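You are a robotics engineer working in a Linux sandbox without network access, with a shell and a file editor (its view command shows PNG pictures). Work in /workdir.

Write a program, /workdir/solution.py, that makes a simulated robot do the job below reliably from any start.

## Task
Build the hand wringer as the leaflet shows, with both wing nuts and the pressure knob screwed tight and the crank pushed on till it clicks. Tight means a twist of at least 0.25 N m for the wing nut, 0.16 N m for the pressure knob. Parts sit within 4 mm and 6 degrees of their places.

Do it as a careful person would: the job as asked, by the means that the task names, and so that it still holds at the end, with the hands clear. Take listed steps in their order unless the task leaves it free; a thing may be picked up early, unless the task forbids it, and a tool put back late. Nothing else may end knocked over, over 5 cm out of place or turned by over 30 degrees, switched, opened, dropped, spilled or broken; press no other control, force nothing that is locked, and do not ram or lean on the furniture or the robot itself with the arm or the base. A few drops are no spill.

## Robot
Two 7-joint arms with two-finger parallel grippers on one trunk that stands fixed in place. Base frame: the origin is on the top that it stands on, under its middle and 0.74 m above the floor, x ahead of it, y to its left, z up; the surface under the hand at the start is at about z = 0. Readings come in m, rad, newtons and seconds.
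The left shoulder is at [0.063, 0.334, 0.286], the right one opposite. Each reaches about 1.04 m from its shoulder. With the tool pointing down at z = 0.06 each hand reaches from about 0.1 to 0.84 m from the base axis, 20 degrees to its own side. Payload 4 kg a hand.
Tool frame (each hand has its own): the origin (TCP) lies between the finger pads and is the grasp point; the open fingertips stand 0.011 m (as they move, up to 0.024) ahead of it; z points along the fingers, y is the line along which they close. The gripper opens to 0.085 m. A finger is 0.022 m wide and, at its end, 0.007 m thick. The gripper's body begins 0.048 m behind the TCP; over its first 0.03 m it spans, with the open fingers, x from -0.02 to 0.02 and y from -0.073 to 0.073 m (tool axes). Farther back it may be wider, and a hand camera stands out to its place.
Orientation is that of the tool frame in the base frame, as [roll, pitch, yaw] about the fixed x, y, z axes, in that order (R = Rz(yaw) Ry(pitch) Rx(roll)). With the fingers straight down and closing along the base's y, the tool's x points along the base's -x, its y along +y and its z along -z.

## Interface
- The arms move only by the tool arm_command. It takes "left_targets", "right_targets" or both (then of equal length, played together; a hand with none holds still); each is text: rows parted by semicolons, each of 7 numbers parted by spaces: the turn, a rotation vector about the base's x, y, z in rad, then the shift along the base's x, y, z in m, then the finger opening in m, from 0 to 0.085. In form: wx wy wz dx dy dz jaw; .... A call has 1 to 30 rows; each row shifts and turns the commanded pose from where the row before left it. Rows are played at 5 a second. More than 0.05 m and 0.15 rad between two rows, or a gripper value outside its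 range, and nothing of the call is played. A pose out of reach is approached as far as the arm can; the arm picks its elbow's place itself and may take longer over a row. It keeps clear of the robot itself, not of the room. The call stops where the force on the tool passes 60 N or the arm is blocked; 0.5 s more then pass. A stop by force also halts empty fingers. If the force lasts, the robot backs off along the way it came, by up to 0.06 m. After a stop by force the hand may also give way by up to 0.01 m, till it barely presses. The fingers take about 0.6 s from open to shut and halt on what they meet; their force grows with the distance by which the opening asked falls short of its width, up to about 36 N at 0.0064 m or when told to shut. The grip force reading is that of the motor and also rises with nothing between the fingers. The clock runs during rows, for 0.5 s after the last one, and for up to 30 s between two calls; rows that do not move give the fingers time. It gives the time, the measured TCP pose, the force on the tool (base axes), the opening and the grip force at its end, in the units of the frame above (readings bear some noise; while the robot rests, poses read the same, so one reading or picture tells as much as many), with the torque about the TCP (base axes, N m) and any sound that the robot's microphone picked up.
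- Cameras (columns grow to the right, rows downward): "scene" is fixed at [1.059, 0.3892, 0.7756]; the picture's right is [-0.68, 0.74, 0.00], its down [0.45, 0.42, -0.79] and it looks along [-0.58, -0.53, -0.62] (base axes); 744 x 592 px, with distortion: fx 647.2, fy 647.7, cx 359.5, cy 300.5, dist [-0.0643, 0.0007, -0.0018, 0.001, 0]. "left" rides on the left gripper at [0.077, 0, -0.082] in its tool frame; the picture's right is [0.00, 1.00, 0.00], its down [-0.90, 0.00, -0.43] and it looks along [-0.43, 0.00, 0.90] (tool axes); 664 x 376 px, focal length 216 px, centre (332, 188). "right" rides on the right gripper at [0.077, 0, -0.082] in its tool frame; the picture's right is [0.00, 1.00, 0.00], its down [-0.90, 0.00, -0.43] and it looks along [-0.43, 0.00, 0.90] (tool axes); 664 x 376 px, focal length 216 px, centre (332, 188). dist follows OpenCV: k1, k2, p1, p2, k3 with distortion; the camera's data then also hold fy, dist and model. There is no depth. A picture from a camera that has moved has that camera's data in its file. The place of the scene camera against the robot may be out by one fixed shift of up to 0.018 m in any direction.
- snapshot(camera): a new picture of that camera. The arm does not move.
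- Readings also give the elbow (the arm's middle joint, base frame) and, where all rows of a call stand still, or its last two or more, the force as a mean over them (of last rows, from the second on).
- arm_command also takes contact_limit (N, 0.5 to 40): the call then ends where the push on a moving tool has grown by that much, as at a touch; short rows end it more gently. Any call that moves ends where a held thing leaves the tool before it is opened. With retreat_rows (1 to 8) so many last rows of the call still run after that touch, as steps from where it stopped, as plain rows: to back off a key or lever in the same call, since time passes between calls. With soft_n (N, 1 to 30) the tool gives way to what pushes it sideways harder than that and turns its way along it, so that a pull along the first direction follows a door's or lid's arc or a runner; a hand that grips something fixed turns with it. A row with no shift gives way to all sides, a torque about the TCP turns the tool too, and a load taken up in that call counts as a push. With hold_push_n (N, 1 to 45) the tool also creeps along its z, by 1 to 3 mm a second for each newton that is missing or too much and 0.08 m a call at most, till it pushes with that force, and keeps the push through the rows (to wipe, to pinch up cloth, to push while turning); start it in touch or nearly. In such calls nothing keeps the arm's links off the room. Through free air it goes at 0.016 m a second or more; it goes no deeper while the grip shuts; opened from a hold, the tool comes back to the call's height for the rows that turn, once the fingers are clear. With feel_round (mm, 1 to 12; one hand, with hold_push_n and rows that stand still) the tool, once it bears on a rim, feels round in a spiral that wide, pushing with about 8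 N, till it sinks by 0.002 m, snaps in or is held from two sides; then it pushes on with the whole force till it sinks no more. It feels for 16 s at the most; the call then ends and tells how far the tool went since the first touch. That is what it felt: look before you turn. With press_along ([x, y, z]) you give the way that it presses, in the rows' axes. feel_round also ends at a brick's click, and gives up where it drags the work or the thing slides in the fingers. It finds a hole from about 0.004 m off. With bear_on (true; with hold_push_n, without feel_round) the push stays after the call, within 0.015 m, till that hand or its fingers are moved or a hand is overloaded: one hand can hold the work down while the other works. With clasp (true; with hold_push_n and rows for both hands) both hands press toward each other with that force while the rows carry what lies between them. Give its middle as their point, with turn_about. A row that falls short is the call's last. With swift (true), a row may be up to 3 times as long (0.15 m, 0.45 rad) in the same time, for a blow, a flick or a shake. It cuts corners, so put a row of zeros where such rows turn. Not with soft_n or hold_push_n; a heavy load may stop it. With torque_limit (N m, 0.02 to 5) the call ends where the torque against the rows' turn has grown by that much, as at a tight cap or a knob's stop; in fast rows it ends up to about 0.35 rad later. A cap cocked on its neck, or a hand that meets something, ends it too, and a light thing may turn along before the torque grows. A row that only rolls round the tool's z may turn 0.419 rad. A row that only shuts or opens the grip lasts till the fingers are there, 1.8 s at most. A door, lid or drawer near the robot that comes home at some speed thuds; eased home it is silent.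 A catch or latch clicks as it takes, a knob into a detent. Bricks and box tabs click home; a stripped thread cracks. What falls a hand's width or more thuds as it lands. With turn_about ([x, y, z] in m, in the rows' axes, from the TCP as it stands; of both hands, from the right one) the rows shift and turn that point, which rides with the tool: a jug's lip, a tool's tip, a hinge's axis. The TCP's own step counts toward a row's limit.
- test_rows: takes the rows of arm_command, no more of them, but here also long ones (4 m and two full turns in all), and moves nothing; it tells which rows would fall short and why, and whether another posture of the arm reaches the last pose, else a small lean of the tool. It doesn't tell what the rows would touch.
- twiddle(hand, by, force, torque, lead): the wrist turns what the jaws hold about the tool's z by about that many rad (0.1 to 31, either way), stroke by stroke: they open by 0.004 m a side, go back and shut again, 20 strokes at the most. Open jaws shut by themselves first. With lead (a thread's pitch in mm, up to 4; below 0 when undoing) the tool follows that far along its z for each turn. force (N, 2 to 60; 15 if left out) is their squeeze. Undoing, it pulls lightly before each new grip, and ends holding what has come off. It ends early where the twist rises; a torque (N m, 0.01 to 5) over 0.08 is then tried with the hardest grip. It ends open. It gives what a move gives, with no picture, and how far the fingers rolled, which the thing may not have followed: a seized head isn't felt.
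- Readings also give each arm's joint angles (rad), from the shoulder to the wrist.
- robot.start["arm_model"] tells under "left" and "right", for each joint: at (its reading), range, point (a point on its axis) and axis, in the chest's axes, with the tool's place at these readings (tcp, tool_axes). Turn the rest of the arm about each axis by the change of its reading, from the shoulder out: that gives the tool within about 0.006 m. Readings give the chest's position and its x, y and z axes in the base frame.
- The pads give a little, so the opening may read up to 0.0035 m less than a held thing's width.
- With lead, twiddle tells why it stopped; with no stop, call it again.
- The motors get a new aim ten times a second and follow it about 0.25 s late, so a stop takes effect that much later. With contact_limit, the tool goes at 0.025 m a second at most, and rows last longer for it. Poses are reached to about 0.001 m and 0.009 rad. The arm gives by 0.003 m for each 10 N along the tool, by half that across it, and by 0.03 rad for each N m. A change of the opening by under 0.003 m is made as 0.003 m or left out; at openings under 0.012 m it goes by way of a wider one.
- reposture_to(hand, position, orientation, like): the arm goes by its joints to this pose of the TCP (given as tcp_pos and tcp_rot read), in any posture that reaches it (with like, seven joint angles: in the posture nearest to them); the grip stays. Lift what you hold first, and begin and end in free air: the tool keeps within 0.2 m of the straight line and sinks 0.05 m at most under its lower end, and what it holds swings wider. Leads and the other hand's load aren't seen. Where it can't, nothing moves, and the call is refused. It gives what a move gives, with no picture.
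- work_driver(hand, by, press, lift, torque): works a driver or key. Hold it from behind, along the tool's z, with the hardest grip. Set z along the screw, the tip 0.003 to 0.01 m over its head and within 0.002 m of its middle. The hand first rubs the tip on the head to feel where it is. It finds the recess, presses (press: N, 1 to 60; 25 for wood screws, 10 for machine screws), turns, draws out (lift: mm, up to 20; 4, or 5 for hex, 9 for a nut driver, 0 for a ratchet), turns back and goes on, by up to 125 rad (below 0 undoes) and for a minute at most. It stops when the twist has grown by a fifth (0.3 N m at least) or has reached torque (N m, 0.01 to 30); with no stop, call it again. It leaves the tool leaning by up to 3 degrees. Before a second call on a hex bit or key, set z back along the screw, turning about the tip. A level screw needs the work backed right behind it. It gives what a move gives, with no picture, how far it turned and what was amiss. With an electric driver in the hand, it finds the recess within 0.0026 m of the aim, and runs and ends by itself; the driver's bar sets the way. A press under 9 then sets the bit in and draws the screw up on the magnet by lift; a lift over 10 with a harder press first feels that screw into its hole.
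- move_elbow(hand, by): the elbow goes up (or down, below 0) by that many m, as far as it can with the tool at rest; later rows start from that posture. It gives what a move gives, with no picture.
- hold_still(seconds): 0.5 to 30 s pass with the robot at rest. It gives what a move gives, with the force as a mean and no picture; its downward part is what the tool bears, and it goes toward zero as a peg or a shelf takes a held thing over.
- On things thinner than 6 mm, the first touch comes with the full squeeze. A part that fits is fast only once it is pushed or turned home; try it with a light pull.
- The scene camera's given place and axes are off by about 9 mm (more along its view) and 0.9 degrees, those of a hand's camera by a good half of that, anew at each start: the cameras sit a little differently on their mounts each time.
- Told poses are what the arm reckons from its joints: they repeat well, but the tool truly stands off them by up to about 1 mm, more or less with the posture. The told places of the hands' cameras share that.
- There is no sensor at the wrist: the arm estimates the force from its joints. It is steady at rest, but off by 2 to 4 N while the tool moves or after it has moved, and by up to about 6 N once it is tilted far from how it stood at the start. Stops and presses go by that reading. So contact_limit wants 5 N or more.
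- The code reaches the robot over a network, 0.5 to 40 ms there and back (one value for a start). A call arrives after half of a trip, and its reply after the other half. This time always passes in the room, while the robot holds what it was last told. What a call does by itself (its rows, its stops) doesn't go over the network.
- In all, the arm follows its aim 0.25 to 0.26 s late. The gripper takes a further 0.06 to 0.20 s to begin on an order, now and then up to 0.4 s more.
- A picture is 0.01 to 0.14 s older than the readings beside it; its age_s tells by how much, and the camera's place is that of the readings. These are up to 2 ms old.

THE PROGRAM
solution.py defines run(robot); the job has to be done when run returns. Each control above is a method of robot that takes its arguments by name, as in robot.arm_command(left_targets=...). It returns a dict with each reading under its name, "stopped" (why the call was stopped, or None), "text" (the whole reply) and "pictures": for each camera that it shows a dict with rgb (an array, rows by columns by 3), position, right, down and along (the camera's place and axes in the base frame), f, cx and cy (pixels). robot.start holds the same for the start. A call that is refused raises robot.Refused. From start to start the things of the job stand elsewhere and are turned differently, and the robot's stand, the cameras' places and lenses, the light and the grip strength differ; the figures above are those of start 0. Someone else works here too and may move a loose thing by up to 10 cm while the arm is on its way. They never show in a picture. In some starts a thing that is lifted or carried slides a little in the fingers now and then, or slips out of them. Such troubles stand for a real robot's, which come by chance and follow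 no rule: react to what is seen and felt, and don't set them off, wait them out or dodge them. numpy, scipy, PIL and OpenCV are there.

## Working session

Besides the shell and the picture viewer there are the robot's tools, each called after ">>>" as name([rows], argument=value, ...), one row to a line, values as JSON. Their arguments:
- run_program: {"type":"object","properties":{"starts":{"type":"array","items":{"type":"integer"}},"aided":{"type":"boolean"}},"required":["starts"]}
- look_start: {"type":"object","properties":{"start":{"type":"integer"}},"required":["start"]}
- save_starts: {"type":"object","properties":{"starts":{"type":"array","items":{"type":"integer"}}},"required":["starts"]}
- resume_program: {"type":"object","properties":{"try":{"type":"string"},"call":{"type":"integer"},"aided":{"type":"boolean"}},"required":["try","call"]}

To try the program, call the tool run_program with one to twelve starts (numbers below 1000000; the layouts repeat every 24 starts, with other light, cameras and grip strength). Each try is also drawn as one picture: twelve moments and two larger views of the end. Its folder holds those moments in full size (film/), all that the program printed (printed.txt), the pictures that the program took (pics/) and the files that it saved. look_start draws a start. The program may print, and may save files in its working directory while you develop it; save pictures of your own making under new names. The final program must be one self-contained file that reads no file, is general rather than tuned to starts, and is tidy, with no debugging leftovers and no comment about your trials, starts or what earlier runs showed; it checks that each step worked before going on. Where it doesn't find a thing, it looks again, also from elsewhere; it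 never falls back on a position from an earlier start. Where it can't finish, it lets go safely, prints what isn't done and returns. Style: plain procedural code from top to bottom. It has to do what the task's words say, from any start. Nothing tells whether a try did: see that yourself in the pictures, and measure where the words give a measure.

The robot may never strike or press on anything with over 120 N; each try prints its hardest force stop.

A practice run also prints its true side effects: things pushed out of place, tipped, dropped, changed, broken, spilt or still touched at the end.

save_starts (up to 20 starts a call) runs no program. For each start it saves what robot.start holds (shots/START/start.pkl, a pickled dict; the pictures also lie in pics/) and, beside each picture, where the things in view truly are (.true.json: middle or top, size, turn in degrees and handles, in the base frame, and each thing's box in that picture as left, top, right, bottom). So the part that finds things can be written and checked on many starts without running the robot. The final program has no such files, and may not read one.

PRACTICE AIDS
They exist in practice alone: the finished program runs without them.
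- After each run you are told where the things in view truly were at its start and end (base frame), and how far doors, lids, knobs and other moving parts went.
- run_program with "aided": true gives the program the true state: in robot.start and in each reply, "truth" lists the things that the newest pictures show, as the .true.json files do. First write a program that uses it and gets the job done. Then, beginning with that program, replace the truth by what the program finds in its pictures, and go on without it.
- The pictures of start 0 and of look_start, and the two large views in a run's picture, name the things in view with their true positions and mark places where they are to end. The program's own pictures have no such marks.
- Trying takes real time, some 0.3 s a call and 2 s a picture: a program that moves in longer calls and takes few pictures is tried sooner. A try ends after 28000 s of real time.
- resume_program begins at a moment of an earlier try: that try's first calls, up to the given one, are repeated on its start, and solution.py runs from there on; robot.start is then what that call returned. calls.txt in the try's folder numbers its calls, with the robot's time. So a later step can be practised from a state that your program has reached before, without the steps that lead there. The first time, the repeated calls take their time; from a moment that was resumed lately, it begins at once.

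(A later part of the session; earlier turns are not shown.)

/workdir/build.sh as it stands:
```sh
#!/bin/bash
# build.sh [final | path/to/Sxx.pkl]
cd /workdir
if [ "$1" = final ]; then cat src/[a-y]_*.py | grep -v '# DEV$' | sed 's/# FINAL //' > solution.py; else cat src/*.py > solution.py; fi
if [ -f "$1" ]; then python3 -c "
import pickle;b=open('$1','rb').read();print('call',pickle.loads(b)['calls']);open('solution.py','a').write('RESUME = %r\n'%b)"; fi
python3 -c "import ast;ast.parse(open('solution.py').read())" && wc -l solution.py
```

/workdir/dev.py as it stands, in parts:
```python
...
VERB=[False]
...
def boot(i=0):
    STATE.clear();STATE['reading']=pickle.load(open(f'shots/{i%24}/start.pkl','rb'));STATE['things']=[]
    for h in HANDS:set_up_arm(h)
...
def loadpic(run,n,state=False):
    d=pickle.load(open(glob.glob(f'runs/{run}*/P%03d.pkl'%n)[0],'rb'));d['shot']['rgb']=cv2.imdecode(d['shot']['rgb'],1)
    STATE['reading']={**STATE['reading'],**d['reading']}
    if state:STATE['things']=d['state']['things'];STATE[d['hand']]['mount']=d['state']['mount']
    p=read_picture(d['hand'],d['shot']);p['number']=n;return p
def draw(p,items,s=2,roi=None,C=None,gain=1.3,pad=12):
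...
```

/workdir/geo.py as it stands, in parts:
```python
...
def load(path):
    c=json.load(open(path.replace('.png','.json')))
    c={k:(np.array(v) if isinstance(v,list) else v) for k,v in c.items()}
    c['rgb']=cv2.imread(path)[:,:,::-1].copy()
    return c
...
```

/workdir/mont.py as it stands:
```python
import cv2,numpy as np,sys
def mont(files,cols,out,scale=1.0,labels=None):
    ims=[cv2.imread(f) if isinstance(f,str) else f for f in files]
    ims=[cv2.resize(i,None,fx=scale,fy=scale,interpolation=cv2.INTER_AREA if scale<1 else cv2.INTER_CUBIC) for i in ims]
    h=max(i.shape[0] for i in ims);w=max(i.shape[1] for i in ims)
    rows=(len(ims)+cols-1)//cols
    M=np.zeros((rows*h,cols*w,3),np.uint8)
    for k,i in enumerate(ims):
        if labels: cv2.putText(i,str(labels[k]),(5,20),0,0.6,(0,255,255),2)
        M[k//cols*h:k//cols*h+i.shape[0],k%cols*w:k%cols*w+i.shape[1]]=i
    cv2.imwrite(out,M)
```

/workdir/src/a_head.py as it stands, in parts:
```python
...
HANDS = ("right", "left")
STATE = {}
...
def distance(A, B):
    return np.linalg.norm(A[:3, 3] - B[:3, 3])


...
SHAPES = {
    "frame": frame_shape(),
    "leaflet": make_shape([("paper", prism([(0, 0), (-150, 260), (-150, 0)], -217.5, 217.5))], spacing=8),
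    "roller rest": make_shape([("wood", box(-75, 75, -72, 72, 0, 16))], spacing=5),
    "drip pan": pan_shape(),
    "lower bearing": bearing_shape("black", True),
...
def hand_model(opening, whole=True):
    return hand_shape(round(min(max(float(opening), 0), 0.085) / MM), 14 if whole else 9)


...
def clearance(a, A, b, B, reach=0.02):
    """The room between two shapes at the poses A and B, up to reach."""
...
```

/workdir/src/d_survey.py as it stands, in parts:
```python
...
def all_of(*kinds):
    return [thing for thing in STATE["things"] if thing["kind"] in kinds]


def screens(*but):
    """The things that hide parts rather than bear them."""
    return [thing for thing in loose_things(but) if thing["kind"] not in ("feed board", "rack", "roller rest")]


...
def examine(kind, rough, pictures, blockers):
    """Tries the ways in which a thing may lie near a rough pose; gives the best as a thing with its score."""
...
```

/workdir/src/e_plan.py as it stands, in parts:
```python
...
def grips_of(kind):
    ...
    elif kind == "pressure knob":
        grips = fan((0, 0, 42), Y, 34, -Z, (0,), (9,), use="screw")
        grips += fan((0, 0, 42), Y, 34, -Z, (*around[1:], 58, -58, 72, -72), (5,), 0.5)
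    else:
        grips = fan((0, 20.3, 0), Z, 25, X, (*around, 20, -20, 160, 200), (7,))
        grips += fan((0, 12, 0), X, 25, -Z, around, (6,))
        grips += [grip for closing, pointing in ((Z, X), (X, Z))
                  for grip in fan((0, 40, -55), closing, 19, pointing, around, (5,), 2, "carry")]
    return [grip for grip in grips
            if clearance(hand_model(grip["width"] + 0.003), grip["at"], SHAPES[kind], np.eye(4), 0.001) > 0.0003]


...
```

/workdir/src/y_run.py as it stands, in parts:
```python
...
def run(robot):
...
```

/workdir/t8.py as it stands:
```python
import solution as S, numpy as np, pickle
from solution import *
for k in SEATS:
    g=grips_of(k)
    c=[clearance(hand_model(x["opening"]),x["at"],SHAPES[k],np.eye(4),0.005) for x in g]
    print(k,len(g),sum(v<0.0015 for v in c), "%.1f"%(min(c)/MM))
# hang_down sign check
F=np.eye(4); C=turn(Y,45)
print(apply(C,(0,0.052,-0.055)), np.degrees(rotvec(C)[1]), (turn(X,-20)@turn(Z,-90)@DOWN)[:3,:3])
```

```bash
cd /workdir && python3 - <<'EOF'
s=open('src/e_plan.py').read()
s=s.replace('''    return [grip for grip in grips
            if clearance(hand_model(grip["width"] + 0.003), grip["at"], SHAPES[kind], np.eye(4), 0.001) > 0.0003]''','''    return [grip for grip in grips if all(clearance(hand_model(opening), grip["at"], SHAPES[kind], np.eye(4), 0.002) > room
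                                          for opening, room in ((grip["width"] + 0.003, 0.0003), (grip["opening"], 0.0015)))]''')
open('src/e_plan.py','w').write(s)
EOF
./build.sh; python3 t8.py | head -12 | tail -2
```

```text
1984 solution.py
feed board 152 0 2.5
crank 88 0 1.7
```

>>> run_program(starts=[48,49,50,51,52,53,54,55], aided=true)

```text
start 48: the program ran to its end; ended at 1860 s after 813 calls; force stops 0; side effects: wr board on the floor; picture: runs/019_start48/film.png
truly, at the start (base frame, m): drip pan middle [0.475, 0.198, 0.011], turned 157.0 degrees; lower bearing middle [0.453, -0.41, 0.013], turned 70.0 degrees; upper bearing middle [0.571, -0.595, 0.013], turned 24.0 degrees; lower bearing middle [0.369, -0.457, 0.013], turned -27.0 degrees; upper bearing middle [0.548, -0.53, 0.013], turned 165.0 degrees; lower roller middle [0.364, -0.537, 0.026], turned 93.0 degrees; upper roller middle [0.386, -0.616, 0.026], turned 93.0 degrees; leaf spring middle [0.372, 0.064, 0.01], turned 178.0 degrees; top bar middle [0.356, -0.77, 0.01], turned 15.0 degrees; wringer washer middle [0.559, -0.277, 0.017], turned 89.0 degrees; wringer washer middle [0.56, -0.223, 0.017], turned 89.0 degrees; feed board middle [0.312, -0.044, 0.006], turned -162.0 degrees; wing nut middle [0.497, -0.148, 0.011], turned 93.0 degrees; wing nut middle [0.49, -0.345, 0.011], turned 140.0 degrees; pressure knob middle [0.47, -0.253, 0.017], turned 14.0 degrees; wringer crank middle [0.56, 0.022, 0.012], turned 163.0 degrees
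truly, at the end (base frame, m): drip pan middle [0.325, -0.29, 0.027], turned -90.0 degrees; lower bearing middle [0.325, -0.403, 0.069], turned 90.0 degrees; upper bearing middle [0.325, -0.179, 0.127], turned -90.0 degrees; lower bearing middle [0.325, -0.179, 0.069], turned 90.0 degrees; upper bearing middle [0.325, -0.403, 0.127], turned 90.0 degrees; lower roller middle [0.325, -0.275, 0.078], turned 0.0 degrees; upper roller middle [0.325, -0.292, 0.118], turned 0.0 degrees; leaf spring middle [0.324, -0.29, 0.149], turned -90.0 degrees; top bar middle [0.325, -0.29, 0.175], turned 90.0 degrees; wringer washer middle [0.305, -0.178, 0.178], turned -91.0 degrees; wringer washer middle [0.344, -0.402, 0.178], turned -68.0 degrees; feed board middle [0.399, 0.125, -0.718], turned -21.0 degrees; wing nut middle [0.306, -0.178, 0.19], turned -54.0 degrees; wing nut middle [0.344, -0.402, 0.19], turned -112.0 degrees; pressure knob middle [0.325, -0.29, 0.185], turned -67.0 degrees; wringer crank middle [0.308, -0.11, 0.058], turned -180.0 degrees
Trying again: the left hand found no way to its goal.
FATAL the feed board wasn't found again
FATAL the left hand found no way to its goal

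start 49: the program ran to its end; ended at 1889 s after 842 calls; force stops 0; side effects: none; picture: runs/019_start49/film.png
truly, at the start (base frame, m): drip pan middle [0.245, 0.255, 0.011], turned 3.0 degrees; lower bearing middle [0.438, -0.158, 0.013], turned 4.0 degrees; upper bearing middle [0.521, -0.302, 0.013], turned -55.0 degrees; lower bearing middle [0.461, -0.514, 0.013], turned -168.0 degrees; upper bearing middle [0.434, -0.242, 0.013], turned 26.0 degrees; lower roller middle [0.27, -0.527, 0.026], turned 100.0 degrees; upper roller middle [0.301, -0.603, 0.026], turned 100.0 degrees; leaf spring middle [0.298, 0.071, 0.01], turned 175.0 degrees; top bar middle [0.258, -0.791, 0.01], turned -147.0 degrees; wringer washer middle [0.513, -0.183, 0.017], turned 91.0 degrees; wringer washer middle [0.512, -0.129, 0.017], turned 91.0 degrees; feed board middle [0.283, -0.02, 0.006], turned 12.0 degrees; wing nut middle [0.358, -0.419, 0.011], turned -10.0 degrees; wing nut middle [0.491, 0.012, 0.011], turned -124.0 degrees; pressure knob middle [0.481, -0.411, 0.017], turned -14.0 degrees; wringer crank middle [0.439, 0.178, 0.012], turned -139.0 degrees
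truly, at the end (base frame, m): drip pan middle [0.274, -0.24, 0.027], turned 90.0 degrees; lower bearing middle [0.275, -0.128, 0.069], turned -90.0 degrees; upper bearing middle [0.275, -0.352, 0.126], turned -90.0 degrees; lower bearing middle [0.275, -0.351, 0.069], turned -90.0 degrees; upper bearing middle [0.275, -0.128, 0.126], turned -90.0 degrees; lower roller middle [0.276, -0.223, 0.078], turned 0.0 degrees; upper roller middle [0.274, -0.24, 0.117], turned 0.0 degrees; leaf spring middle [0.276, -0.24, 0.149], turned 90.0 degrees; top bar middle [0.276, -0.24, 0.175], turned -90.0 degrees; wringer washer middle [0.295, -0.352, 0.178], turned -60.0 degrees; wringer washer middle [0.256, -0.128, 0.178], turned 1.0 degrees; feed board middle [0.332, -0.239, 0.086], turned -90.0 degrees; wing nut middle [0.294, -0.352, 0.19], turned 78.0 degrees; wing nut middle [0.256, -0.128, 0.19], turned -51.0 degrees; pressure knob middle [0.276, -0.24, 0.185], turned -42.0 degrees; wringer crank middle [0.439, 0.178, 0.012], turned -139.0 degrees
Trying again: the lower roller didn't go into its place.
Trying again: no grip was found that brings the crank to its place.
Trying again: no grip was found that brings the crank to its place.
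Trying again: no grip was found that brings the crank to its place.
Trying again: no grip was found that brings the crank to its place.
Trying again: no grip was found that brings the crank to its place.
Trying again: no grip was found that brings the crank to its place.
Trying again: no grip was found that brings the crank to its place.
Trying again: no grip was found that brings the crank to its place.
Trying again: no grip was found that brings the crank to its place.
Trying again: no grip was found that brings the crank to its place.
FATAL the crank couldn't be brought to its place

start 50: the program ran to its end; ended at 1445 s after 637 calls; force stops 0; side effects: none; picture: runs/019_start50/film.png
truly, at the start (base frame, m): drip pan middle [0.46, 0.196, 0.011], turned 176.0 degrees; lower bearing middle [0.449, -0.283, 0.013], turned 174.0 degrees; upper bearing middle [0.516, -0.476, 0.013], turned -103.0 degrees; lower bearing middle [0.447, -0.382, 0.013], turned -99.0 degrees; upper bearing middle [0.56, -0.551, 0.013], turned -142.0 degrees; lower roller middle [0.311, -0.511, 0.026], turned 102.0 degrees; upper roller middle [0.344, -0.585, 0.026], turned 102.0 degrees; leaf spring middle [0.328, 0.048, 0.01], turned -179.0 degrees; top bar middle [0.409, -0.717, 0.01], turned 175.0 degrees; wringer washer middle [0.54, -0.311, 0.017], turned 85.0 degrees; wringer washer middle [0.545, -0.258, 0.017], turned 85.0 degrees; feed board middle [0.324, -0.012, 0.006], turned 179.0 degrees; wing nut middle [0.404, -0.103, 0.011], turned -4.0 degrees; wing nut middle [0.504, -0.031, 0.011], turned 84.0 degrees; pressure knob middle [0.308, -0.118, 0.017], turned 24.0 degrees; wringer crank middle [0.461, -0.189, 0.012], turned 131.0 degrees
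truly, at the end (base frame, m): drip pan middle [0.326, -0.289, 0.027], turned -90.0 degrees; lower bearing middle [0.325, -0.403, 0.069], turned -90.0 degrees; upper bearing middle [0.325, -0.403, 0.127], turned -90.0 degrees; lower bearing middle [0.325, -0.179, 0.069], turned -90.0 degrees; upper bearing middle [0.325, -0.179, 0.126], turned 90.0 degrees; lower roller middle [0.325, -0.275, 0.078], turned 0.0 degrees; upper roller middle [0.324, -0.292, 0.118], turned -180.0 degrees; leaf spring middle [0.326, -0.291, 0.149], turned -90.0 degrees; top bar middle [0.326, -0.29, 0.175], turned -90.0 degrees; wringer washer middle [0.307, -0.178, 0.178], turned -96.0 degrees; feed board middle [0.324, -0.012, 0.006], turned 179.0 degrees; wing nut middle [0.344, -0.402, 0.19], turned -117.0 degrees; wing nut middle [0.306, -0.178, 0.19], turned -66.0 degrees; pressure knob middle [0.31, -0.122, 0.017], turned -25.0 degrees; wringer crank middle [0.307, -0.11, 0.06], turned -180.0 degrees; fittings board middle [0.546, -0.25, 0.018], turned 85.0 degrees
Trying again: the fingers have no room at the pressure knob.
Trying again: the fingers have no room at the pressure knob.
Trying again: the fingers have no room at the pressure knob.
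Trying again: the fingers have no room at the pressure knob.
Trying again: the fingers have no room at the pressure knob.
Trying again: the fingers have no room at the pressure knob.
Trying again: the fingers have no room at the pressure knob.
Trying again: the fingers have no room at the pressure knob.
Trying again: the fingers have no room at the pressure knob.
Trying again: the fingers have no room at the pressure knob.
FATAL the pressure knob couldn't be brought to its place
Trying again: no hand can get the feed board to its place.
Trying again: no hand can get the feed board to its place.
Trying again: no hand can get the feed board to its place.
Trying again: no hand can get the feed board to its place.
Trying again: no hand can get the feed board to its place.
Trying again: no hand can get the feed board to its place.
Trying again: no hand can get the feed board to its place.
Trying again: no hand can get the feed board to its place.
Trying again: no hand can get the feed board to its place.
Trying again: no hand can get the feed board to its place.
FATAL the feed board couldn't be brought to its place
FATAL the left hand found no way to its goal
The left hand isn't clear: the left hand found no way to its goal.

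start 51: the program ran to its end; ended at 280 s after 92 calls; force stops 0; side effects: none; picture: runs/019_start51/film.png
truly, at the start (base frame, m): drip pan middle [0.279, 0.227, 0.011], turned -18.0 degrees; lower bearing middle [0.439, -0.159, 0.013], turned 102.0 degrees; upper bearing middle [0.473, -0.446, 0.013], turned -7.0 degrees; lower bearing middle [0.22, -0.389, 0.013], turned -97.0 degrees; upper bearing middle [0.428, -0.078, 0.013], turned 158.0 degrees; lower roller middle [0.393, -0.539, 0.026], turned 90.0 degrees; upper roller middle [0.41, -0.619, 0.026], turned 90.0 degrees; leaf spring middle [0.275, 0.072, 0.01], turned -169.0 degrees; top bar middle [0.254, -0.802, 0.01], turned 82.0 degrees; wringer washer middle [0.462, -0.372, 0.017], turned 84.0 degrees; wringer washer middle [0.468, -0.318, 0.017], turned 84.0 degrees; feed board middle [0.337, -0.012, 0.006], turned -177.0 degrees; wing nut middle [0.537, -0.203, 0.011], turned -82.0 degrees; wing nut middle [0.521, -0.139, 0.011], turned 25.0 degrees; pressure knob middle [0.345, -0.089, 0.017], turned 51.0 degrees; wringer crank middle [0.56, 0.022, 0.012], turned 38.0 degrees
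truly, at the end (base frame, m): drip pan middle [0.325, -0.288, 0.027], turned -90.0 degrees; lower bearing middle [0.439, -0.159, 0.013], turned 102.0 degrees; upper bearing middle [0.473, -0.446, 0.013], turned -7.0 degrees; lower bearing middle [0.146, -0.386, 0.013], turned -95.0 degrees; upper bearing middle [0.428, -0.078, 0.013], turned 158.0 degrees; lower roller middle [0.393, -0.539, 0.026], turned 90.0 degrees; upper roller middle [0.41, -0.619, 0.026], turned 90.0 degrees; leaf spring middle [0.275, 0.072, 0.01], turned -169.0 degrees; top bar middle [0.254, -0.802, 0.01], turned 82.0 degrees; wringer washer middle [0.462, -0.372, 0.017], turned 84.0 degrees; wringer washer middle [0.468, -0.318, 0.017], turned 84.0 degrees; feed board middle [0.337, -0.012, 0.006], turned -177.0 degrees; wing nut middle [0.537, -0.203, 0.011], turned -82.0 degrees; wing nut middle [0.521, -0.139, 0.011], turned 25.0 degrees; pressure knob middle [0.345, -0.089, 0.017], turned 51.0 degrees; wringer crank middle [0.56, 0.022, 0.012], turned 38.0 degrees
Trying again: the fingers have no room at the lower bearing.
Trying again: the fingers have no room at the lower bearing.
Trying again: the fingers have no room at the lower bearing.
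Trying again: the fingers have no room at the lower bearing.
Trying again: the fingers have no room at the lower bearing.
Trying again: the fingers have no room at the lower bearing.
Trying again: the fingers have no room at the lower bearing.
Trying again: the fingers have no room at the lower bearing.
Stopped: the lower bearing couldn't be brought to its place. Not done: lower bearing, lower bearing, lower roller, upper roller, upper bearing, upper bearing, leaf spring, top bar, washer, washer, wing nut, wing nut, pressure knob, feed board, crank.

start 52: the program ran to its end; ended at 1506 s after 650 calls; force stops 0; side effects: none; picture: runs/019_start52/film.png
truly, at the start (base frame, m): drip pan middle [0.198, 0.255, 0.011], turned 102.0 degrees; lower bearing middle [0.455, -0.372, 0.013], turned -114.0 degrees; upper bearing middle [0.378, -0.375, 0.013], turned 76.0 degrees; lower bearing middle [0.461, -0.125, 0.013], turned -30.0 degrees; upper bearing middle [0.552, -0.292, 0.013], turned 50.0 degrees; lower roller middle [0.415, -0.442, 0.026], turned 90.0 degrees; upper roller middle [0.432, -0.522, 0.026], turned 90.0 degrees; leaf spring middle [0.482, 0.275, 0.01], turned -10.0 degrees; top bar middle [0.422, -0.645, 0.01], turned -11.0 degrees; wringer washer middle [0.538, -0.172, 0.017], turned 90.0 degrees; wringer washer middle [0.538, -0.118, 0.017], turned 90.0 degrees; feed board middle [0.359, 0.056, 0.006], turned 170.0 degrees; wing nut middle [0.518, -0.362, 0.011], turned -94.0 degrees; wing nut middle [0.456, -0.267, 0.011], turned -102.0 degrees; pressure knob middle [0.372, -0.027, 0.017], turned 170.0 degrees; wringer crank middle [0.518, 0.148, 0.012], turned -14.0 degrees
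truly, at the end (base frame, m): drip pan middle [0.325, -0.19, 0.027], turned -90.0 degrees; lower bearing middle [0.324, -0.079, 0.069], turned 90.0 degrees; upper bearing middle [0.325, -0.079, 0.125], turned -90.0 degrees; lower bearing middle [0.325, -0.303, 0.069], turned 90.0 degrees; upper bearing middle [0.325, -0.303, 0.127], turned 90.0 degrees; lower roller middle [0.325, -0.175, 0.078], turned 0.0 degrees; upper roller middle [0.324, -0.19, 0.117], turned -180.0 degrees; leaf spring middle [0.326, -0.192, 0.149], turned -90.0 degrees; top bar middle [0.325, -0.19, 0.175], turned 90.0 degrees; wringer washer middle [0.344, -0.302, 0.178], turned -30.0 degrees; wringer washer middle [0.306, -0.078, 0.178], turned -88.0 degrees; feed board middle [0.381, -0.189, 0.086], turned -90.0 degrees; wing nut middle [0.306, -0.078, 0.19], turned 140.0 degrees; wing nut middle [0.344, -0.302, 0.19], turned 91.0 degrees; pressure knob middle [0.372, -0.027, 0.017], turned 170.0 degrees; wringer crank middle [0.466, 0.052, 0.012], turned -103.0 degrees
Trying again: the fingers have no room at the pressure knob.
Trying again: the fingers have no room at the pressure knob.
Trying again: the fingers have no room at the pressure knob.
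Trying again: the fingers have no room at the pressure knob.
Trying again: the fingers have no room at the pressure knob.
Trying again: the fingers have no room at the pressure knob.
Trying again: the fingers have no room at the pressure knob.
Trying again: the fingers have no room at the pressure knob.
Trying again: the fingers have no room at the pressure knob.
Trying again: the fingers have no room at the pressure knob.
FATAL the pressure knob couldn't be brought to its place
Trying again: the right hand found no way to its goal.
Trying again: no grip was found that brings the crank to its place.
Trying again: no grip was found that brings the crank to its place.
Trying again: no grip was found that brings the crank to its place.
Trying again: no grip was found that brings the crank to its place.
Trying again: no grip was found that brings the crank to its place.
Trying again: no grip was found that brings the crank to its place.
Trying again: no grip was found that brings the crank to its place.
Trying again: no grip was found that brings the crank to its place.
Trying again: no grip was found that brings the crank to its place.
FATAL the crank couldn't be brought to its place

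start 53: the program ran to its end; ended at 1810 s after 806 calls; force stops 0; side effects: none; picture: runs/019_start53/film.png
truly, at the start (base frame, m): drip pan middle [0.488, 0.142, 0.011], turned -152.0 degrees; lower bearing middle [0.498, -0.385, 0.013], turned 59.0 degrees; upper bearing middle [0.467, -0.476, 0.013], turned -179.0 degrees; lower bearing middle [0.314, -0.481, 0.013], turned 69.0 degrees; upper bearing middle [0.449, -0.276, 0.013], turned -91.0 degrees; lower roller middle [0.404, -0.554, 0.026], turned 90.0 degrees; upper roller middle [0.421, -0.634, 0.026], turned 90.0 degrees; leaf spring middle [0.311, 0.165, 0.01], turned -72.0 degrees; top bar middle [0.368, -0.807, 0.01], turned 1.0 degrees; wringer washer middle [0.554, -0.26, 0.017], turned 103.0 degrees; wringer washer middle [0.542, -0.208, 0.017], turned 103.0 degrees; feed board middle [0.262, -0.057, 0.006], turned -175.0 degrees; wing nut middle [0.411, -0.484, 0.011], turned -144.0 degrees; wing nut middle [0.441, -0.107, 0.011], turned 161.0 degrees; pressure knob middle [0.595, -0.219, 0.017], turned 115.0 degrees; wringer crank middle [0.5, -0.014, 0.012], turned 74.0 degrees
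truly, at the end (base frame, m): drip pan middle [0.325, -0.29, 0.027], turned 90.0 degrees; lower bearing middle [0.325, -0.179, 0.069], turned 90.0 degrees; upper bearing middle [0.325, -0.179, 0.127], turned -90.0 degrees; lower bearing middle [0.325, -0.403, 0.069], turned -90.0 degrees; upper bearing middle [0.325, -0.403, 0.127], turned -90.0 degrees; lower roller middle [0.325, -0.275, 0.078], turned 0.0 degrees; upper roller middle [0.325, -0.292, 0.118], turned 0.0 degrees; leaf spring middle [0.325, -0.291, 0.149], turned 90.0 degrees; top bar middle [0.325, -0.29, 0.175], turned -90.0 degrees; wringer washer middle [0.306, -0.178, 0.178], turned -77.0 degrees; wringer washer middle [0.345, -0.402, 0.178], turned -45.0 degrees; feed board middle [0.442, 0.374, 0.006], turned 127.0 degrees; wing nut middle [0.344, -0.402, 0.19], turned 61.0 degrees; wing nut middle [0.306, -0.178, 0.19], turned -55.0 degrees; pressure knob middle [0.325, -0.29, 0.185], turned -55.0 degrees; wringer crank middle [0.307, -0.11, 0.058], turned -180.0 degrees
Trying again: the left hand found no way to its goal.
Trying again: no grip was found that brings the feed board to its place.
Trying again: no grip was found that brings the feed board to its place.
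Trying again: no grip was found that brings the feed board to its place.
Trying again: no grip was found that brings the feed board to its place.
Trying again: no grip was found that brings the feed board to its place.
Trying again: no grip was found that brings the feed board to its place.
Trying again: no grip was found that brings the feed board to its place.
Trying again: no grip was found that brings the feed board to its place.
Trying again: no grip was found that brings the feed board to its place.
FATAL the feed board couldn't be brought to its place
FATAL the left hand found no way to its goal

start 54: the program ran to its end; ended at 413 s after 164 calls; force stops 0; side effects: none; picture: runs/019_start54/film.png
truly, at the start (base frame, m): drip pan middle [0.395, 0.107, 0.011], turned -148.0 degrees; lower bearing middle [0.563, -0.331, 0.013], turned 7.0 degrees; upper bearing middle [0.559, -0.454, 0.013], turned -175.0 degrees; lower bearing middle [0.343, -0.478, 0.013], turned -173.0 degrees; upper bearing middle [0.422, -0.471, 0.013], turned -26.0 degrees; lower roller middle [0.431, -0.558, 0.026], turned 85.0 degrees; upper roller middle [0.441, -0.639, 0.026], turned 85.0 degrees; leaf spring middle [0.229, -0.1, 0.01], turned -177.0 degrees; top bar middle [0.346, -0.821, 0.01], turned -30.0 degrees; wringer washer middle [0.5, -0.287, 0.017], turned 90.0 degrees; wringer washer middle [0.5, -0.233, 0.017], turned 90.0 degrees; feed board middle [0.35, -0.019, 0.006], turned -176.0 degrees; wing nut middle [0.48, -0.39, 0.011], turned -122.0 degrees; wing nut middle [0.556, 0.088, 0.011], turned 4.0 degrees; pressure knob middle [0.298, -0.063, 0.012], turned -95.0 degrees; wringer crank middle [0.559, -0.014, 0.012], turned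 162.0 degrees
truly, at the end (base frame, m): drip pan middle [0.325, -0.289, 0.027], turned 90.0 degrees; lower bearing middle [0.325, -0.402, 0.069], turned -89.0 degrees; upper bearing middle [0.559, -0.454, 0.013], turned -175.0 degrees; lower bearing middle [0.325, -0.178, 0.069], turned -90.0 degrees; upper bearing middle [0.422, -0.471, 0.013], turned -26.0 degrees; lower roller middle [0.431, -0.558, 0.026], turned 85.0 degrees; upper roller middle [0.441, -0.639, 0.026], turned 85.0 degrees; leaf spring middle [0.229, -0.1, 0.01], turned -177.0 degrees; top bar middle [0.346, -0.821, 0.01], turned -30.0 degrees; wringer washer middle [0.5, -0.287, 0.017], turned 90.0 degrees; wringer washer middle [0.5, -0.233, 0.017], turned 90.0 degrees; feed board middle [0.35, -0.019, 0.006], turned -176.0 degrees; wing nut middle [0.48, -0.39, 0.011], turned -122.0 degrees; wing nut middle [0.556, 0.088, 0.011], turned 4.0 degrees; pressure knob middle [0.298, -0.063, 0.012], turned -95.0 degrees; wringer crank middle [0.559, -0.014, 0.012], turned 162.0 degrees
Stopped: the lower roller wasn't found again. Not done: lower roller, upper roller, upper bearing, upper bearing, leaf spring, top bar, washer, washer, wing nut, wing nut, pressure knob, feed board, crank.

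start 55: the program ran to its end; ended at 856 s after 334 calls; force stops 0; side effects: none; picture: runs/019_start55/film.png
truly, at the start (base frame, m): drip pan middle [0.308, 0.268, 0.011], turned -89.0 degrees; lower bearing middle [0.151, -0.333, 0.013], turned 174.0 degrees; upper bearing middle [0.46, -0.369, 0.013], turned 94.0 degrees; lower bearing middle [0.402, -0.157, 0.013], turned -172.0 degrees; upper bearing middle [0.455, -0.273, 0.013], turned -21.0 degrees; lower roller middle [0.354, -0.495, 0.026], turned 95.0 degrees; upper roller middle [0.379, -0.573, 0.026], turned 95.0 degrees; leaf spring middle [0.248, 0.111, 0.01], turned -176.0 degrees; top bar middle [0.331, -0.761, 0.01], turned 111.0 degrees; wringer washer middle [0.505, -0.176, 0.017], turned 96.0 degrees; wringer washer middle [0.5, -0.123, 0.017], turned 96.0 degrees; feed board middle [0.3, -0.021, 0.006], turned -21.0 degrees; wing nut middle [0.501, 0.034, 0.011], turned -99.0 degrees; wing nut middle [0.517, -0.277, 0.011], turned 91.0 degrees; pressure knob middle [0.394, 0.023, 0.017], turned 61.0 degrees; wringer crank middle [0.471, 0.192, 0.012], turned 177.0 degrees
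truly, at the end (base frame, m): drip pan middle [0.275, -0.239, 0.027], turned 90.0 degrees; lower bearing middle [0.275, -0.352, 0.069], turned 90.0 degrees; upper bearing middle [0.46, -0.369, 0.013], turned 94.0 degrees; lower bearing middle [0.275, -0.128, 0.069], turned 90.0 degrees; upper bearing middle [0.455, -0.273, 0.013], turned -21.0 degrees; lower roller middle [0.275, -0.223, 0.078], turned 0.0 degrees; upper roller middle [0.379, -0.573, 0.026], turned 95.0 degrees; leaf spring middle [0.248, 0.111, 0.01], turned -176.0 degrees; top bar middle [0.331, -0.761, 0.01], turned 111.0 degrees; wringer washer middle [0.505, -0.176, 0.017], turned 96.0 degrees; wringer washer middle [0.5, -0.123, 0.017], turned 96.0 degrees; feed board middle [0.3, -0.021, 0.006], turned -21.0 degrees; wing nut middle [0.501, 0.034, 0.011], turned -99.0 degrees; wing nut middle [0.517, -0.277, 0.011], turned 91.0 degrees; pressure knob middle [0.394, 0.023, 0.017], turned 61.0 degrees; wringer crank middle [0.471, 0.192, 0.012], turned 177.0 degrees
Trying again: the left hand found no way to its goal.
Stopped: the upper roller wasn't found again. Not done: upper roller, upper bearing, upper bearing, leaf spring, top bar, washer, washer, wing nut, wing nut, pressure knob, feed board, crank.
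```

```bash
cd /workdir; ls runs | tail -8
```

```text
019_start48
019_start49
019_start50
019_start51
019_start52
019_start53
019_start54
019_start55
```

```bash
cd /workdir; for n in 54 55; do echo == $n; awk '/CHECKPOINT [34] /{f=1} f' runs/019_start$n/log.txt | grep -E "CHECK|PLAN|judge|refound|sweep|TROUBLE|FATAL|seated" | cut -c1-130 | tail -n 22 | head -16; done; grep -E "  found .*roller" runs/019_start5[45]/log.txt | cut -c1-120 | head -12
```

```text
== 54
  sweep lower roller 0.70 [ 0.432 -0.559  0.02 ]
  sweep lower roller 0.65 [ 0.465 -0.562  0.02 ]
    judge lower roller [ 0.432 -0.558  0.026] [0. 0. 1.] 86 score 1.19 share 0.47
    judge lower roller [ 0.43  -0.559  0.02 ] [ 0. -0.  1.] 85 score 1.12 share 0.40
    judge lower roller [ 0.439 -0.559  0.026] [ 0. -0.  1.] -95 score 0.81 share 0.32
    judge lower roller [ 0.443 -0.558  0.02 ] [ 0. -0.  1.] -95 score 0.98 share 0.51
    judge lower roller [ 0.453 -0.558  0.02 ] [-0.  0.  1.] 85 score 0.95 share 0.42
    judge lower roller [ 0.454 -0.558  0.026] [0. 0. 1.] 85 score 1.09 share 0.58
    judge lower roller [ 0.46  -0.561  0.02 ] [ 0. -0.  1.] 88 score 0.75 share 0.28
    judge lower roller [ 0.461 -0.562  0.026] [-0.  0.  1.] 88 score 0.75 share 0.28
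  sweep lower roller 0.69 [ 0.432 -0.559  0.02 ]
  sweep lower roller 0.64 [ 0.465 -0.562  0.02 ]
    judge lower roller [ 0.432 -0.558  0.026] [0. 0. 1.] 86 score 1.19 share 0.47
    judge lower roller [ 0.43  -0.559  0.02 ] [ 0. -0.  1.] 85 score 1.12 share 0.40
    judge lower roller [ 0.439 -0.559  0.026] [ 0. -0.  1.] -95 score 0.81 share 0.32
    judge lower roller [ 0.443 -0.558  0.02 ] [ 0. -0.  1.] -95 score 0.98 share 0.51
== 55
  sweep upper roller 0.63 [ 0.379 -0.57   0.02 ]
  sweep upper roller 0.38 [ 0.355 -0.573  0.02 ]
    judge upper roller [ 0.377 -0.571  0.02 ] [-0.  0.  1.] 97 score 0.93 share 0.32
    judge upper roller [ 0.377 -0.571  0.02 ] [ 0. -0.  1.] -83 score 0.93 share 0.32
    judge upper roller [ 0.378 -0.571  0.026] [-0. -0.  1.] 97 score 0.93 share 0.33
    judge upper roller [ 0.378 -0.571  0.026] [-0.  0.  1.] -83 score 0.92 share 0.33
    judge upper roller [ 0.364 -0.574  0.02 ] [ 0. -0.  1.] 96 score 0.73 share 0.27
    judge upper roller [ 0.364 -0.574  0.02 ] [-0.  0.  1.] -84 score 0.73 share 0.27
    judge upper roller [ 0.365 -0.574  0.026] [ 0. -0.  1.] 96 score 0.75 share 0.30
    judge upper roller [ 0.365 -0.574  0.026] [-0.  0.  1.] -84 score 0.75 share 0.30
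  sweep upper roller 0.63 [ 0.379 -0.57   0.02 ]
  sweep upper roller 0.38 [ 0.355 -0.573  0.02 ]
    judge upper roller [ 0.377 -0.571  0.02 ] [-0.  0.  1.] 97 score 0.93 share 0.32
    judge upper roller [ 0.377 -0.571  0.02 ] [ 0. -0.  1.] -83 score 0.93 share 0.32
    judge upper roller [ 0.378 -0.571  0.026] [-0. -0.  1.] 97 score 0.93 share 0.33
    judge upper roller [ 0.378 -0.571  0.026] [-0.  0.  1.] -83 score 0.92 share 0.33
runs/019_start54/log.txt:  found upper roller [ 0.441 -0.637  0.026] 1.43
runs/019_start54/log.txt:  found lower roller [ 0.432 -0.556  0.026] 1.30
runs/019_start54/log.txt:  found upper roller [ 0.448 -0.558  0.026] 1.18
runs/019_start54/log.txt:  found lower roller [ 0.465 -0.559  0.026] 1.14
runs/019_start54/log.txt:  found upper roller [ 0.431 -0.636  0.026] 1.02
runs/019_start54/log.txt:  found lower roller [0.383 0.091 0.026] 0.73
runs/019_start55/log.txt:  found lower roller [ 0.354 -0.495  0.026] 1.53
runs/019_start55/log.txt:  found lower roller [ 0.387 -0.492  0.026] 1.45
runs/019_start55/log.txt:  found upper roller [ 0.379 -0.573  0.025] 1.31
runs/019_start55/log.txt:  found lower roller [ 0.341 -0.496  0.026] 1.17
runs/019_start55/log.txt:  found upper roller [ 0.367 -0.574  0.025] 0.92
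runs/019_start55/log.txt:  found upper roller [ 0.394 -0.572  0.025] 0.86
```

```bash
cd /workdir && cat dev.py t6.py | cut -c1-220
```

```text
import glob,os,sys
for f in sorted(glob.glob('/workdir/src/*.py')): exec(compile(open(f).read(),f,'exec'))
from mont import mont
VERB=[False]
def log(*a):
    if VERB[0]:print(*a)
def boot(i=0):
    STATE.clear();STATE['reading']=pickle.load(open(f'shots/{i%24}/start.pkl','rb'));STATE['things']=[]
    for h in HANDS:set_up_arm(h)
def oldpic(f,hand='right'):
    c=pickle.load(open(f,'rb'));p=read_picture(hand,c);p['hands']=p['hands'][HANDS.index(hand):][:1];return p
def loadpic(run,n,state=False):
    d=pickle.load(open(glob.glob(f'runs/{run}*/P%03d.pkl'%n)[0],'rb'));d['shot']['rgb']=cv2.imdecode(d['shot']['rgb'],1)
    STATE['reading']={**STATE['reading'],**d['reading']}
    if state:STATE['things']=d['state']['things'];STATE[d['hand']]['mount']=d['state']['mount']
    p=read_picture(d['hand'],d['shot']);p['number']=n;return p
def draw(p,items,s=2,roi=None,C=None,gain=1.3,pad=12):
    C=camera(p) if C is None else C
    im=(255*(p['rgb'][:,:,::-1]/255.)**(1/gain)).astype(np.uint8)
    im=cv2.resize(im,None,fx=s,fy=s,interpolation=cv2.INTER_CUBIC);U=[]
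    items=[(SHAPES[k] if isinstance(k,str) else k,T) for k,T in items]
    for shape,T in items:
        i=visible_edges(p,shape,T,C,[])
        if not len(i):continue
        d=shape['tangent'][i]*shape['length'][i][:,None]*0.25
        A,B=(pixels(p,apply(inv(C)@T,shape['at'][i]+k*d)) for k in(-1,1));U.append(A)
        for a,b in zip(A,B):cv2.line(im,tuple((((a+.5)*s-.5)*16).astype(int)),tuple((((b+.5)*s-.5)*16).astype(int)),(255,0,255),1,cv2.LINE_AA,4)
    if roi=='auto' and U:
        U=np.vstack(U);lo=np.maximum(U.min(0)-pad,0).astype(int);hi=(U.max(0)+pad).astype(int);roi=(*lo,*(hi-lo))
    if roi and roi!='auto': im=im[roi[1]*s:(roi[1]+roi[3])*s,roi[0]*s:(roi[0]+roi[2])*s]
    return np.ascontiguousarray(im)
def yaw_of(T):return np.degrees(np.arctan2(T[1,0],T[0,0]))
def load_survey(run):
    boot(0);P=[loadpic(run,k) for k in range(18)]
    for h,k in(('right',9),('left',17)):
        d=pickle.load(open(glob.glob(f'runs/{run}*/P%03d.pkl'%k)[0],'rb'));STATE[h]['mount']=d['state']['mount']
    STATE['things']=d['state']['things'][:1];return P
def ray(p,u,v):
    C=camera(p);return C[:3,3],C[:3,:3]@np.linalg.solve(p['lens'],[u,v,1])
def onz(p,u,v,z=0):
    o,d=ray(p,u,v);return o+d*(z-o[2])/d[2]
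exec(open('dev.py').read())
import re
for run in sys.argv[1:]:
    f='v/%s.state'%run
    P=load_survey(run)
    if os.path.exists(f): STATE['things'],STATE['top']=pickle.load(open(f,'rb'))
    else:
        survey=lambda:P;t=time.time();map_the_top();print('map',time.time()-t);pickle.dump((STATE['things'],STATE['top']),open(f,'wb'))
    print(run)
    for kind,side in STEPS:
      th=[t for t in all_of(kind) if not t.get('fitted')][0]
      for goal in [knob_socket()]*(kind=='pressure knob')+[goal_of(kind,side)]:
        for leg in range(4):
            t=time.time()
            try: st=plan_move(th,goal)
            except RuntimeError as e: print('  ',kind,e);break
            if st is None: print('  ',kind,'BLOCKED');break
            a,b=st[0],st[-1];g=a['grip']
            print('  ',kind,[s['hand'][0] for s in st],'tilt',[round(between((s['at']@s['grip']['at'])[:3,2],-Z)) for s in st],'cost %.1f %.1f %.1f short %.0f'%(a['cost'],g['cost'],b['cost'],b['short']/MM),(g['at'][:3,3]
            th['at']=b['at']
            if b['place'] is goal:break
        th['at']=goal['at']
      th['fitted']=True
```

```bash
cd /workdir && grep -H calibrated runs/019*/log.txt | cut -c10-150; for n in 54 55; do grep -E "CHECKPOINT|^picture" runs/019_start$n/log.txt | grep -A2 -E "CHECKPOINT [34]" | cut -c1-60 | tail -3; done; grep -h refound runs/019*/log.txt | awk '{k=$2; if($3 !~ /^[0-9]/){k=k" "$3; s=$4} else s=$3; a[k]=a[k]" "s} END{for(k in a) print k, a[k]}' | cut -c1-170
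```

```text
start48/log.txt:calibrated right [-1.342 -0.994  3.761] [-0.002 -0.005  0.003] [3.486 1.832 0.241] [-0.002 -0.001  0.003] 0.8326547669840284
start48/log.txt:calibrated left [-1.863 -2.519  1.218] [-0.013  0.006 -0.013] [-0.646 -0.096  0.549] [-0.001  0.002  0.   ] 0.821129298469586
start49/log.txt:calibrated right [ 1.7   -3.474  1.712] [-0.002 -0.002  0.008] [ 1.658 -0.524  0.023] [-0.001  0.002 -0.004] 0.80461771504049
start49/log.txt:calibrated left [-2.896  0.539 -6.856] [ 0.004 -0.003 -0.011] [ 0.409  0.317 -0.104] [ 0.001 -0.001  0.003] 0.724387568092768
start50/log.txt:calibrated right [ 0.045  3.658 -3.532] [-0.005 -0.007  0.008] [1.636 5.759 0.103] [ 0.001 -0.001 -0.004] 0.8031417302810764
start50/log.txt:calibrated left [ 2.171  0.979 -1.306] [-0.     0.003 -0.023] [0.981 0.064 0.087] [ 0.001 -0.001  0.012] 0.6182532167485432
start51/log.txt:calibrated right [-2.221  2.385 -0.721] [0.    0.004 0.   ] [-0.249  4.887  0.348] [-0.001  0.001 -0.001] 0.8109823224739611
start51/log.txt:calibrated left [ 0.029  1.853 -8.246] [ 0.007  0.007 -0.004] [ 1.144  0.223 -0.243] [ 0.001 -0.001  0.002] 0.817075140501932
start52/log.txt:calibrated right [-2.109  2.373 -0.892] [ 0.009 -0.003 -0.006] [3.399 1.3   0.014] [-0.001  0.     0.011] 0.7714723160427769
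start52/log.txt:calibrated left [-3.137  2.348 -2.976] [ 0.004 -0.003  0.004] [-0.213  0.457 -0.95 ] [ 0.     0.001 -0.015] 0.806631154973692
start53/log.txt:calibrated right [-1.368 -0.344  8.247] [-0.008 -0.009 -0.015] [ 2.532  5.426 -0.213] [-0.     0.001  0.003] 0.83554660486713
start53/log.txt:calibrated left [ 2.958  9.814 -0.66 ] [-0.012  0.006  0.   ] [0.587 0.379 0.402] [ 0.001 -0.002 -0.003] 0.7995240116325429
start54/log.txt:calibrated right [-5.57  -0.707 -5.459] [-0.008 -0.004 -0.001] [ 5.811  4.821 -0.802] [ 0.002  0.    -0.   ] 0.81873782087435
start54/log.txt:calibrated left [-0.127  3.982  1.492] [-0.007  0.008 -0.002] [0.89  0.103 1.266] [ 0.    -0.     0.004] 0.7622637487436342
start55/log.txt:calibrated right [-1.174  2.937  1.954] [-0.003 -0.006  0.014] [ 1.653  7.865 -1.61 ] [ 0.002  0.002 -0.009] 0.68100707503850
start55/log.txt:calibrated left [-5.538 -0.725  2.232] [0.005 0.001 0.006] [-0.65   0.453  2.187] [-0.    -0.     0.012] 0.8029247405412807
CHECKPOINT 3 calls 126 clock 300.1 cpu 82
picture 36 right cam-aim [ 0.298  0.276 -0.393] cam-tcp [ 0.
picture 37 right cam-aim [ 0.249 -0.051  0.263] cam-tcp [ 0.
CHECKPOINT 4 calls 282 clock 758.6 cpu 211
picture 54 right cam-aim [ 0.093 -0.541 -0.309] cam-tcp [0.3
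picture 55 right cam-aim [ 0.166  0.423 -0.405] cam-tcp [0.2
leaf spring  2.10 1.90 2.05 2.01 2.04
upper bearing  1.28 2.43 2.19 2.40 2.35 2.44 2.44 2.42 2.36 2.41 2.35 2.42 2.42
washer  2.00 1.99 2.02 2.03 1.93 2.03 2.02 2.07 1.92 1.93
lower roller  1.77 1.76 1.72 1.77 1.85 1.80 1.72 1.70
lower bearing  1.89 1.64 1.85 1.79 1.85 1.69 1.86 1.83 2.03 1.97 1.87 1.86 1.75 1.94 1.74 1.83 1.78 1.73 1.65 1.63 1.80 1.29 1.69 1.81
top bar  2.42 2.43 2.39 2.39 2.34 2.40
wing nut  2.42 2.48 2.44 2.38 2.37 2.34 2.40 2.27 2.41 2.31 2.15 2.09 2.35
upper roller  1.46 1.49 1.56 1.46 1.54
feed board  2.11 2.28 2.19 2.25 2.21 1.96 2.11
drip pan  1.74 1.75 1.64 1.79 1.67 1.71 1.80 1.62
crank  1.96 1.71 1.81 1.67 1.92 1.72 1.65
pressure knob  1.84 1.73 1.31 1.29 1.72 1.61 1.76 1.66
```

```bash
cd /workdir && cat >> dev.py <<'EOF'
def at_picture(run,ns):
    """state as at the last of the pictures ns"""
    boot(int(run.split('start')[1]))
    d=pickle.load(open(glob.glob(f'runs/{run}*/P%03d.pkl'%ns[-1])[0],'rb'))
    S=pickle.load(open(sorted(glob.glob(f'runs/{run}*/S*.pkl'))[0],'rb'))
    STATE.update({k:v for k,v in S.items() if k in('top','floor')});STATE.update(d['state']['arms']);STATE['things']=d['state']['things']
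    for h in HANDS:
        if STATE[h]['held']:
            t=STATE[h]['held']['thing'];STATE[h]['held']['thing']=min(all_of(t['kind']),key=lambda o:distance(o['at'],t['at']))
    return [loadpic(run,n) for n in ns]
def at_step(run,n):
    last=sorted(glob.glob(f'runs/{run}*/P*.pkl'))
    S=pickle.load(open(glob.glob(f'runs/{run}*/S%02d.pkl'%n)[0],'rb'))
    at_picture(run,[S['count']]);STATE.update(S)
EOF
cat > t9.py <<'EOF'
exec(open('dev.py').read())
ims=[]
for run,ns,kind in(('019_start54',[36,37],'lower roller'),('019_start55',[54,55],'upper roller')):
    P=at_picture(run,ns);th=all_of(kind)[0]
    VERB[0]=True
    one=examine(kind,th['at'],P,screens(th));VERB[0]=False
    for p in P: ims.append(draw(p,[(kind,one['at'])],1,gain=1))
cv2.imwrite('v/a.png',np.vstack([np.hstack(ims[:2]),np.hstack(ims[2:])]))
EOF
python3 t9.py
```

```text
    judge lower roller [ 0.431 -0.56   0.026] [-0.  0.  1.] 85 score 0.95 share 0.34
    judge lower roller [ 0.432 -0.557  0.021] [-0.     0.001  1.   ] 85 score 1.06 share 0.52
    judge lower roller [ 0.443 -0.557  0.026] [-0. -0.  1.] -95 score 0.91 share 0.49
    judge lower roller [ 0.441 -0.558  0.02 ] [ 0. -0.  1.] -95 score 0.87 share 0.42
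    judge upper roller [ 0.379 -0.572  0.02 ] [-0. -0.  1.] 95 score 1.13 share 0.49
    judge upper roller [ 0.379 -0.572  0.02 ] [0.    0.001 1.   ] -86 score 1.13 share 0.49
    judge upper roller [ 0.378 -0.572  0.025] [-0.     0.002  1.   ] 95 score 1.20 share 0.56
    judge upper roller [ 0.377 -0.572  0.025] [ 0.    -0.001  1.   ] -85 score 1.20 share 0.55
```

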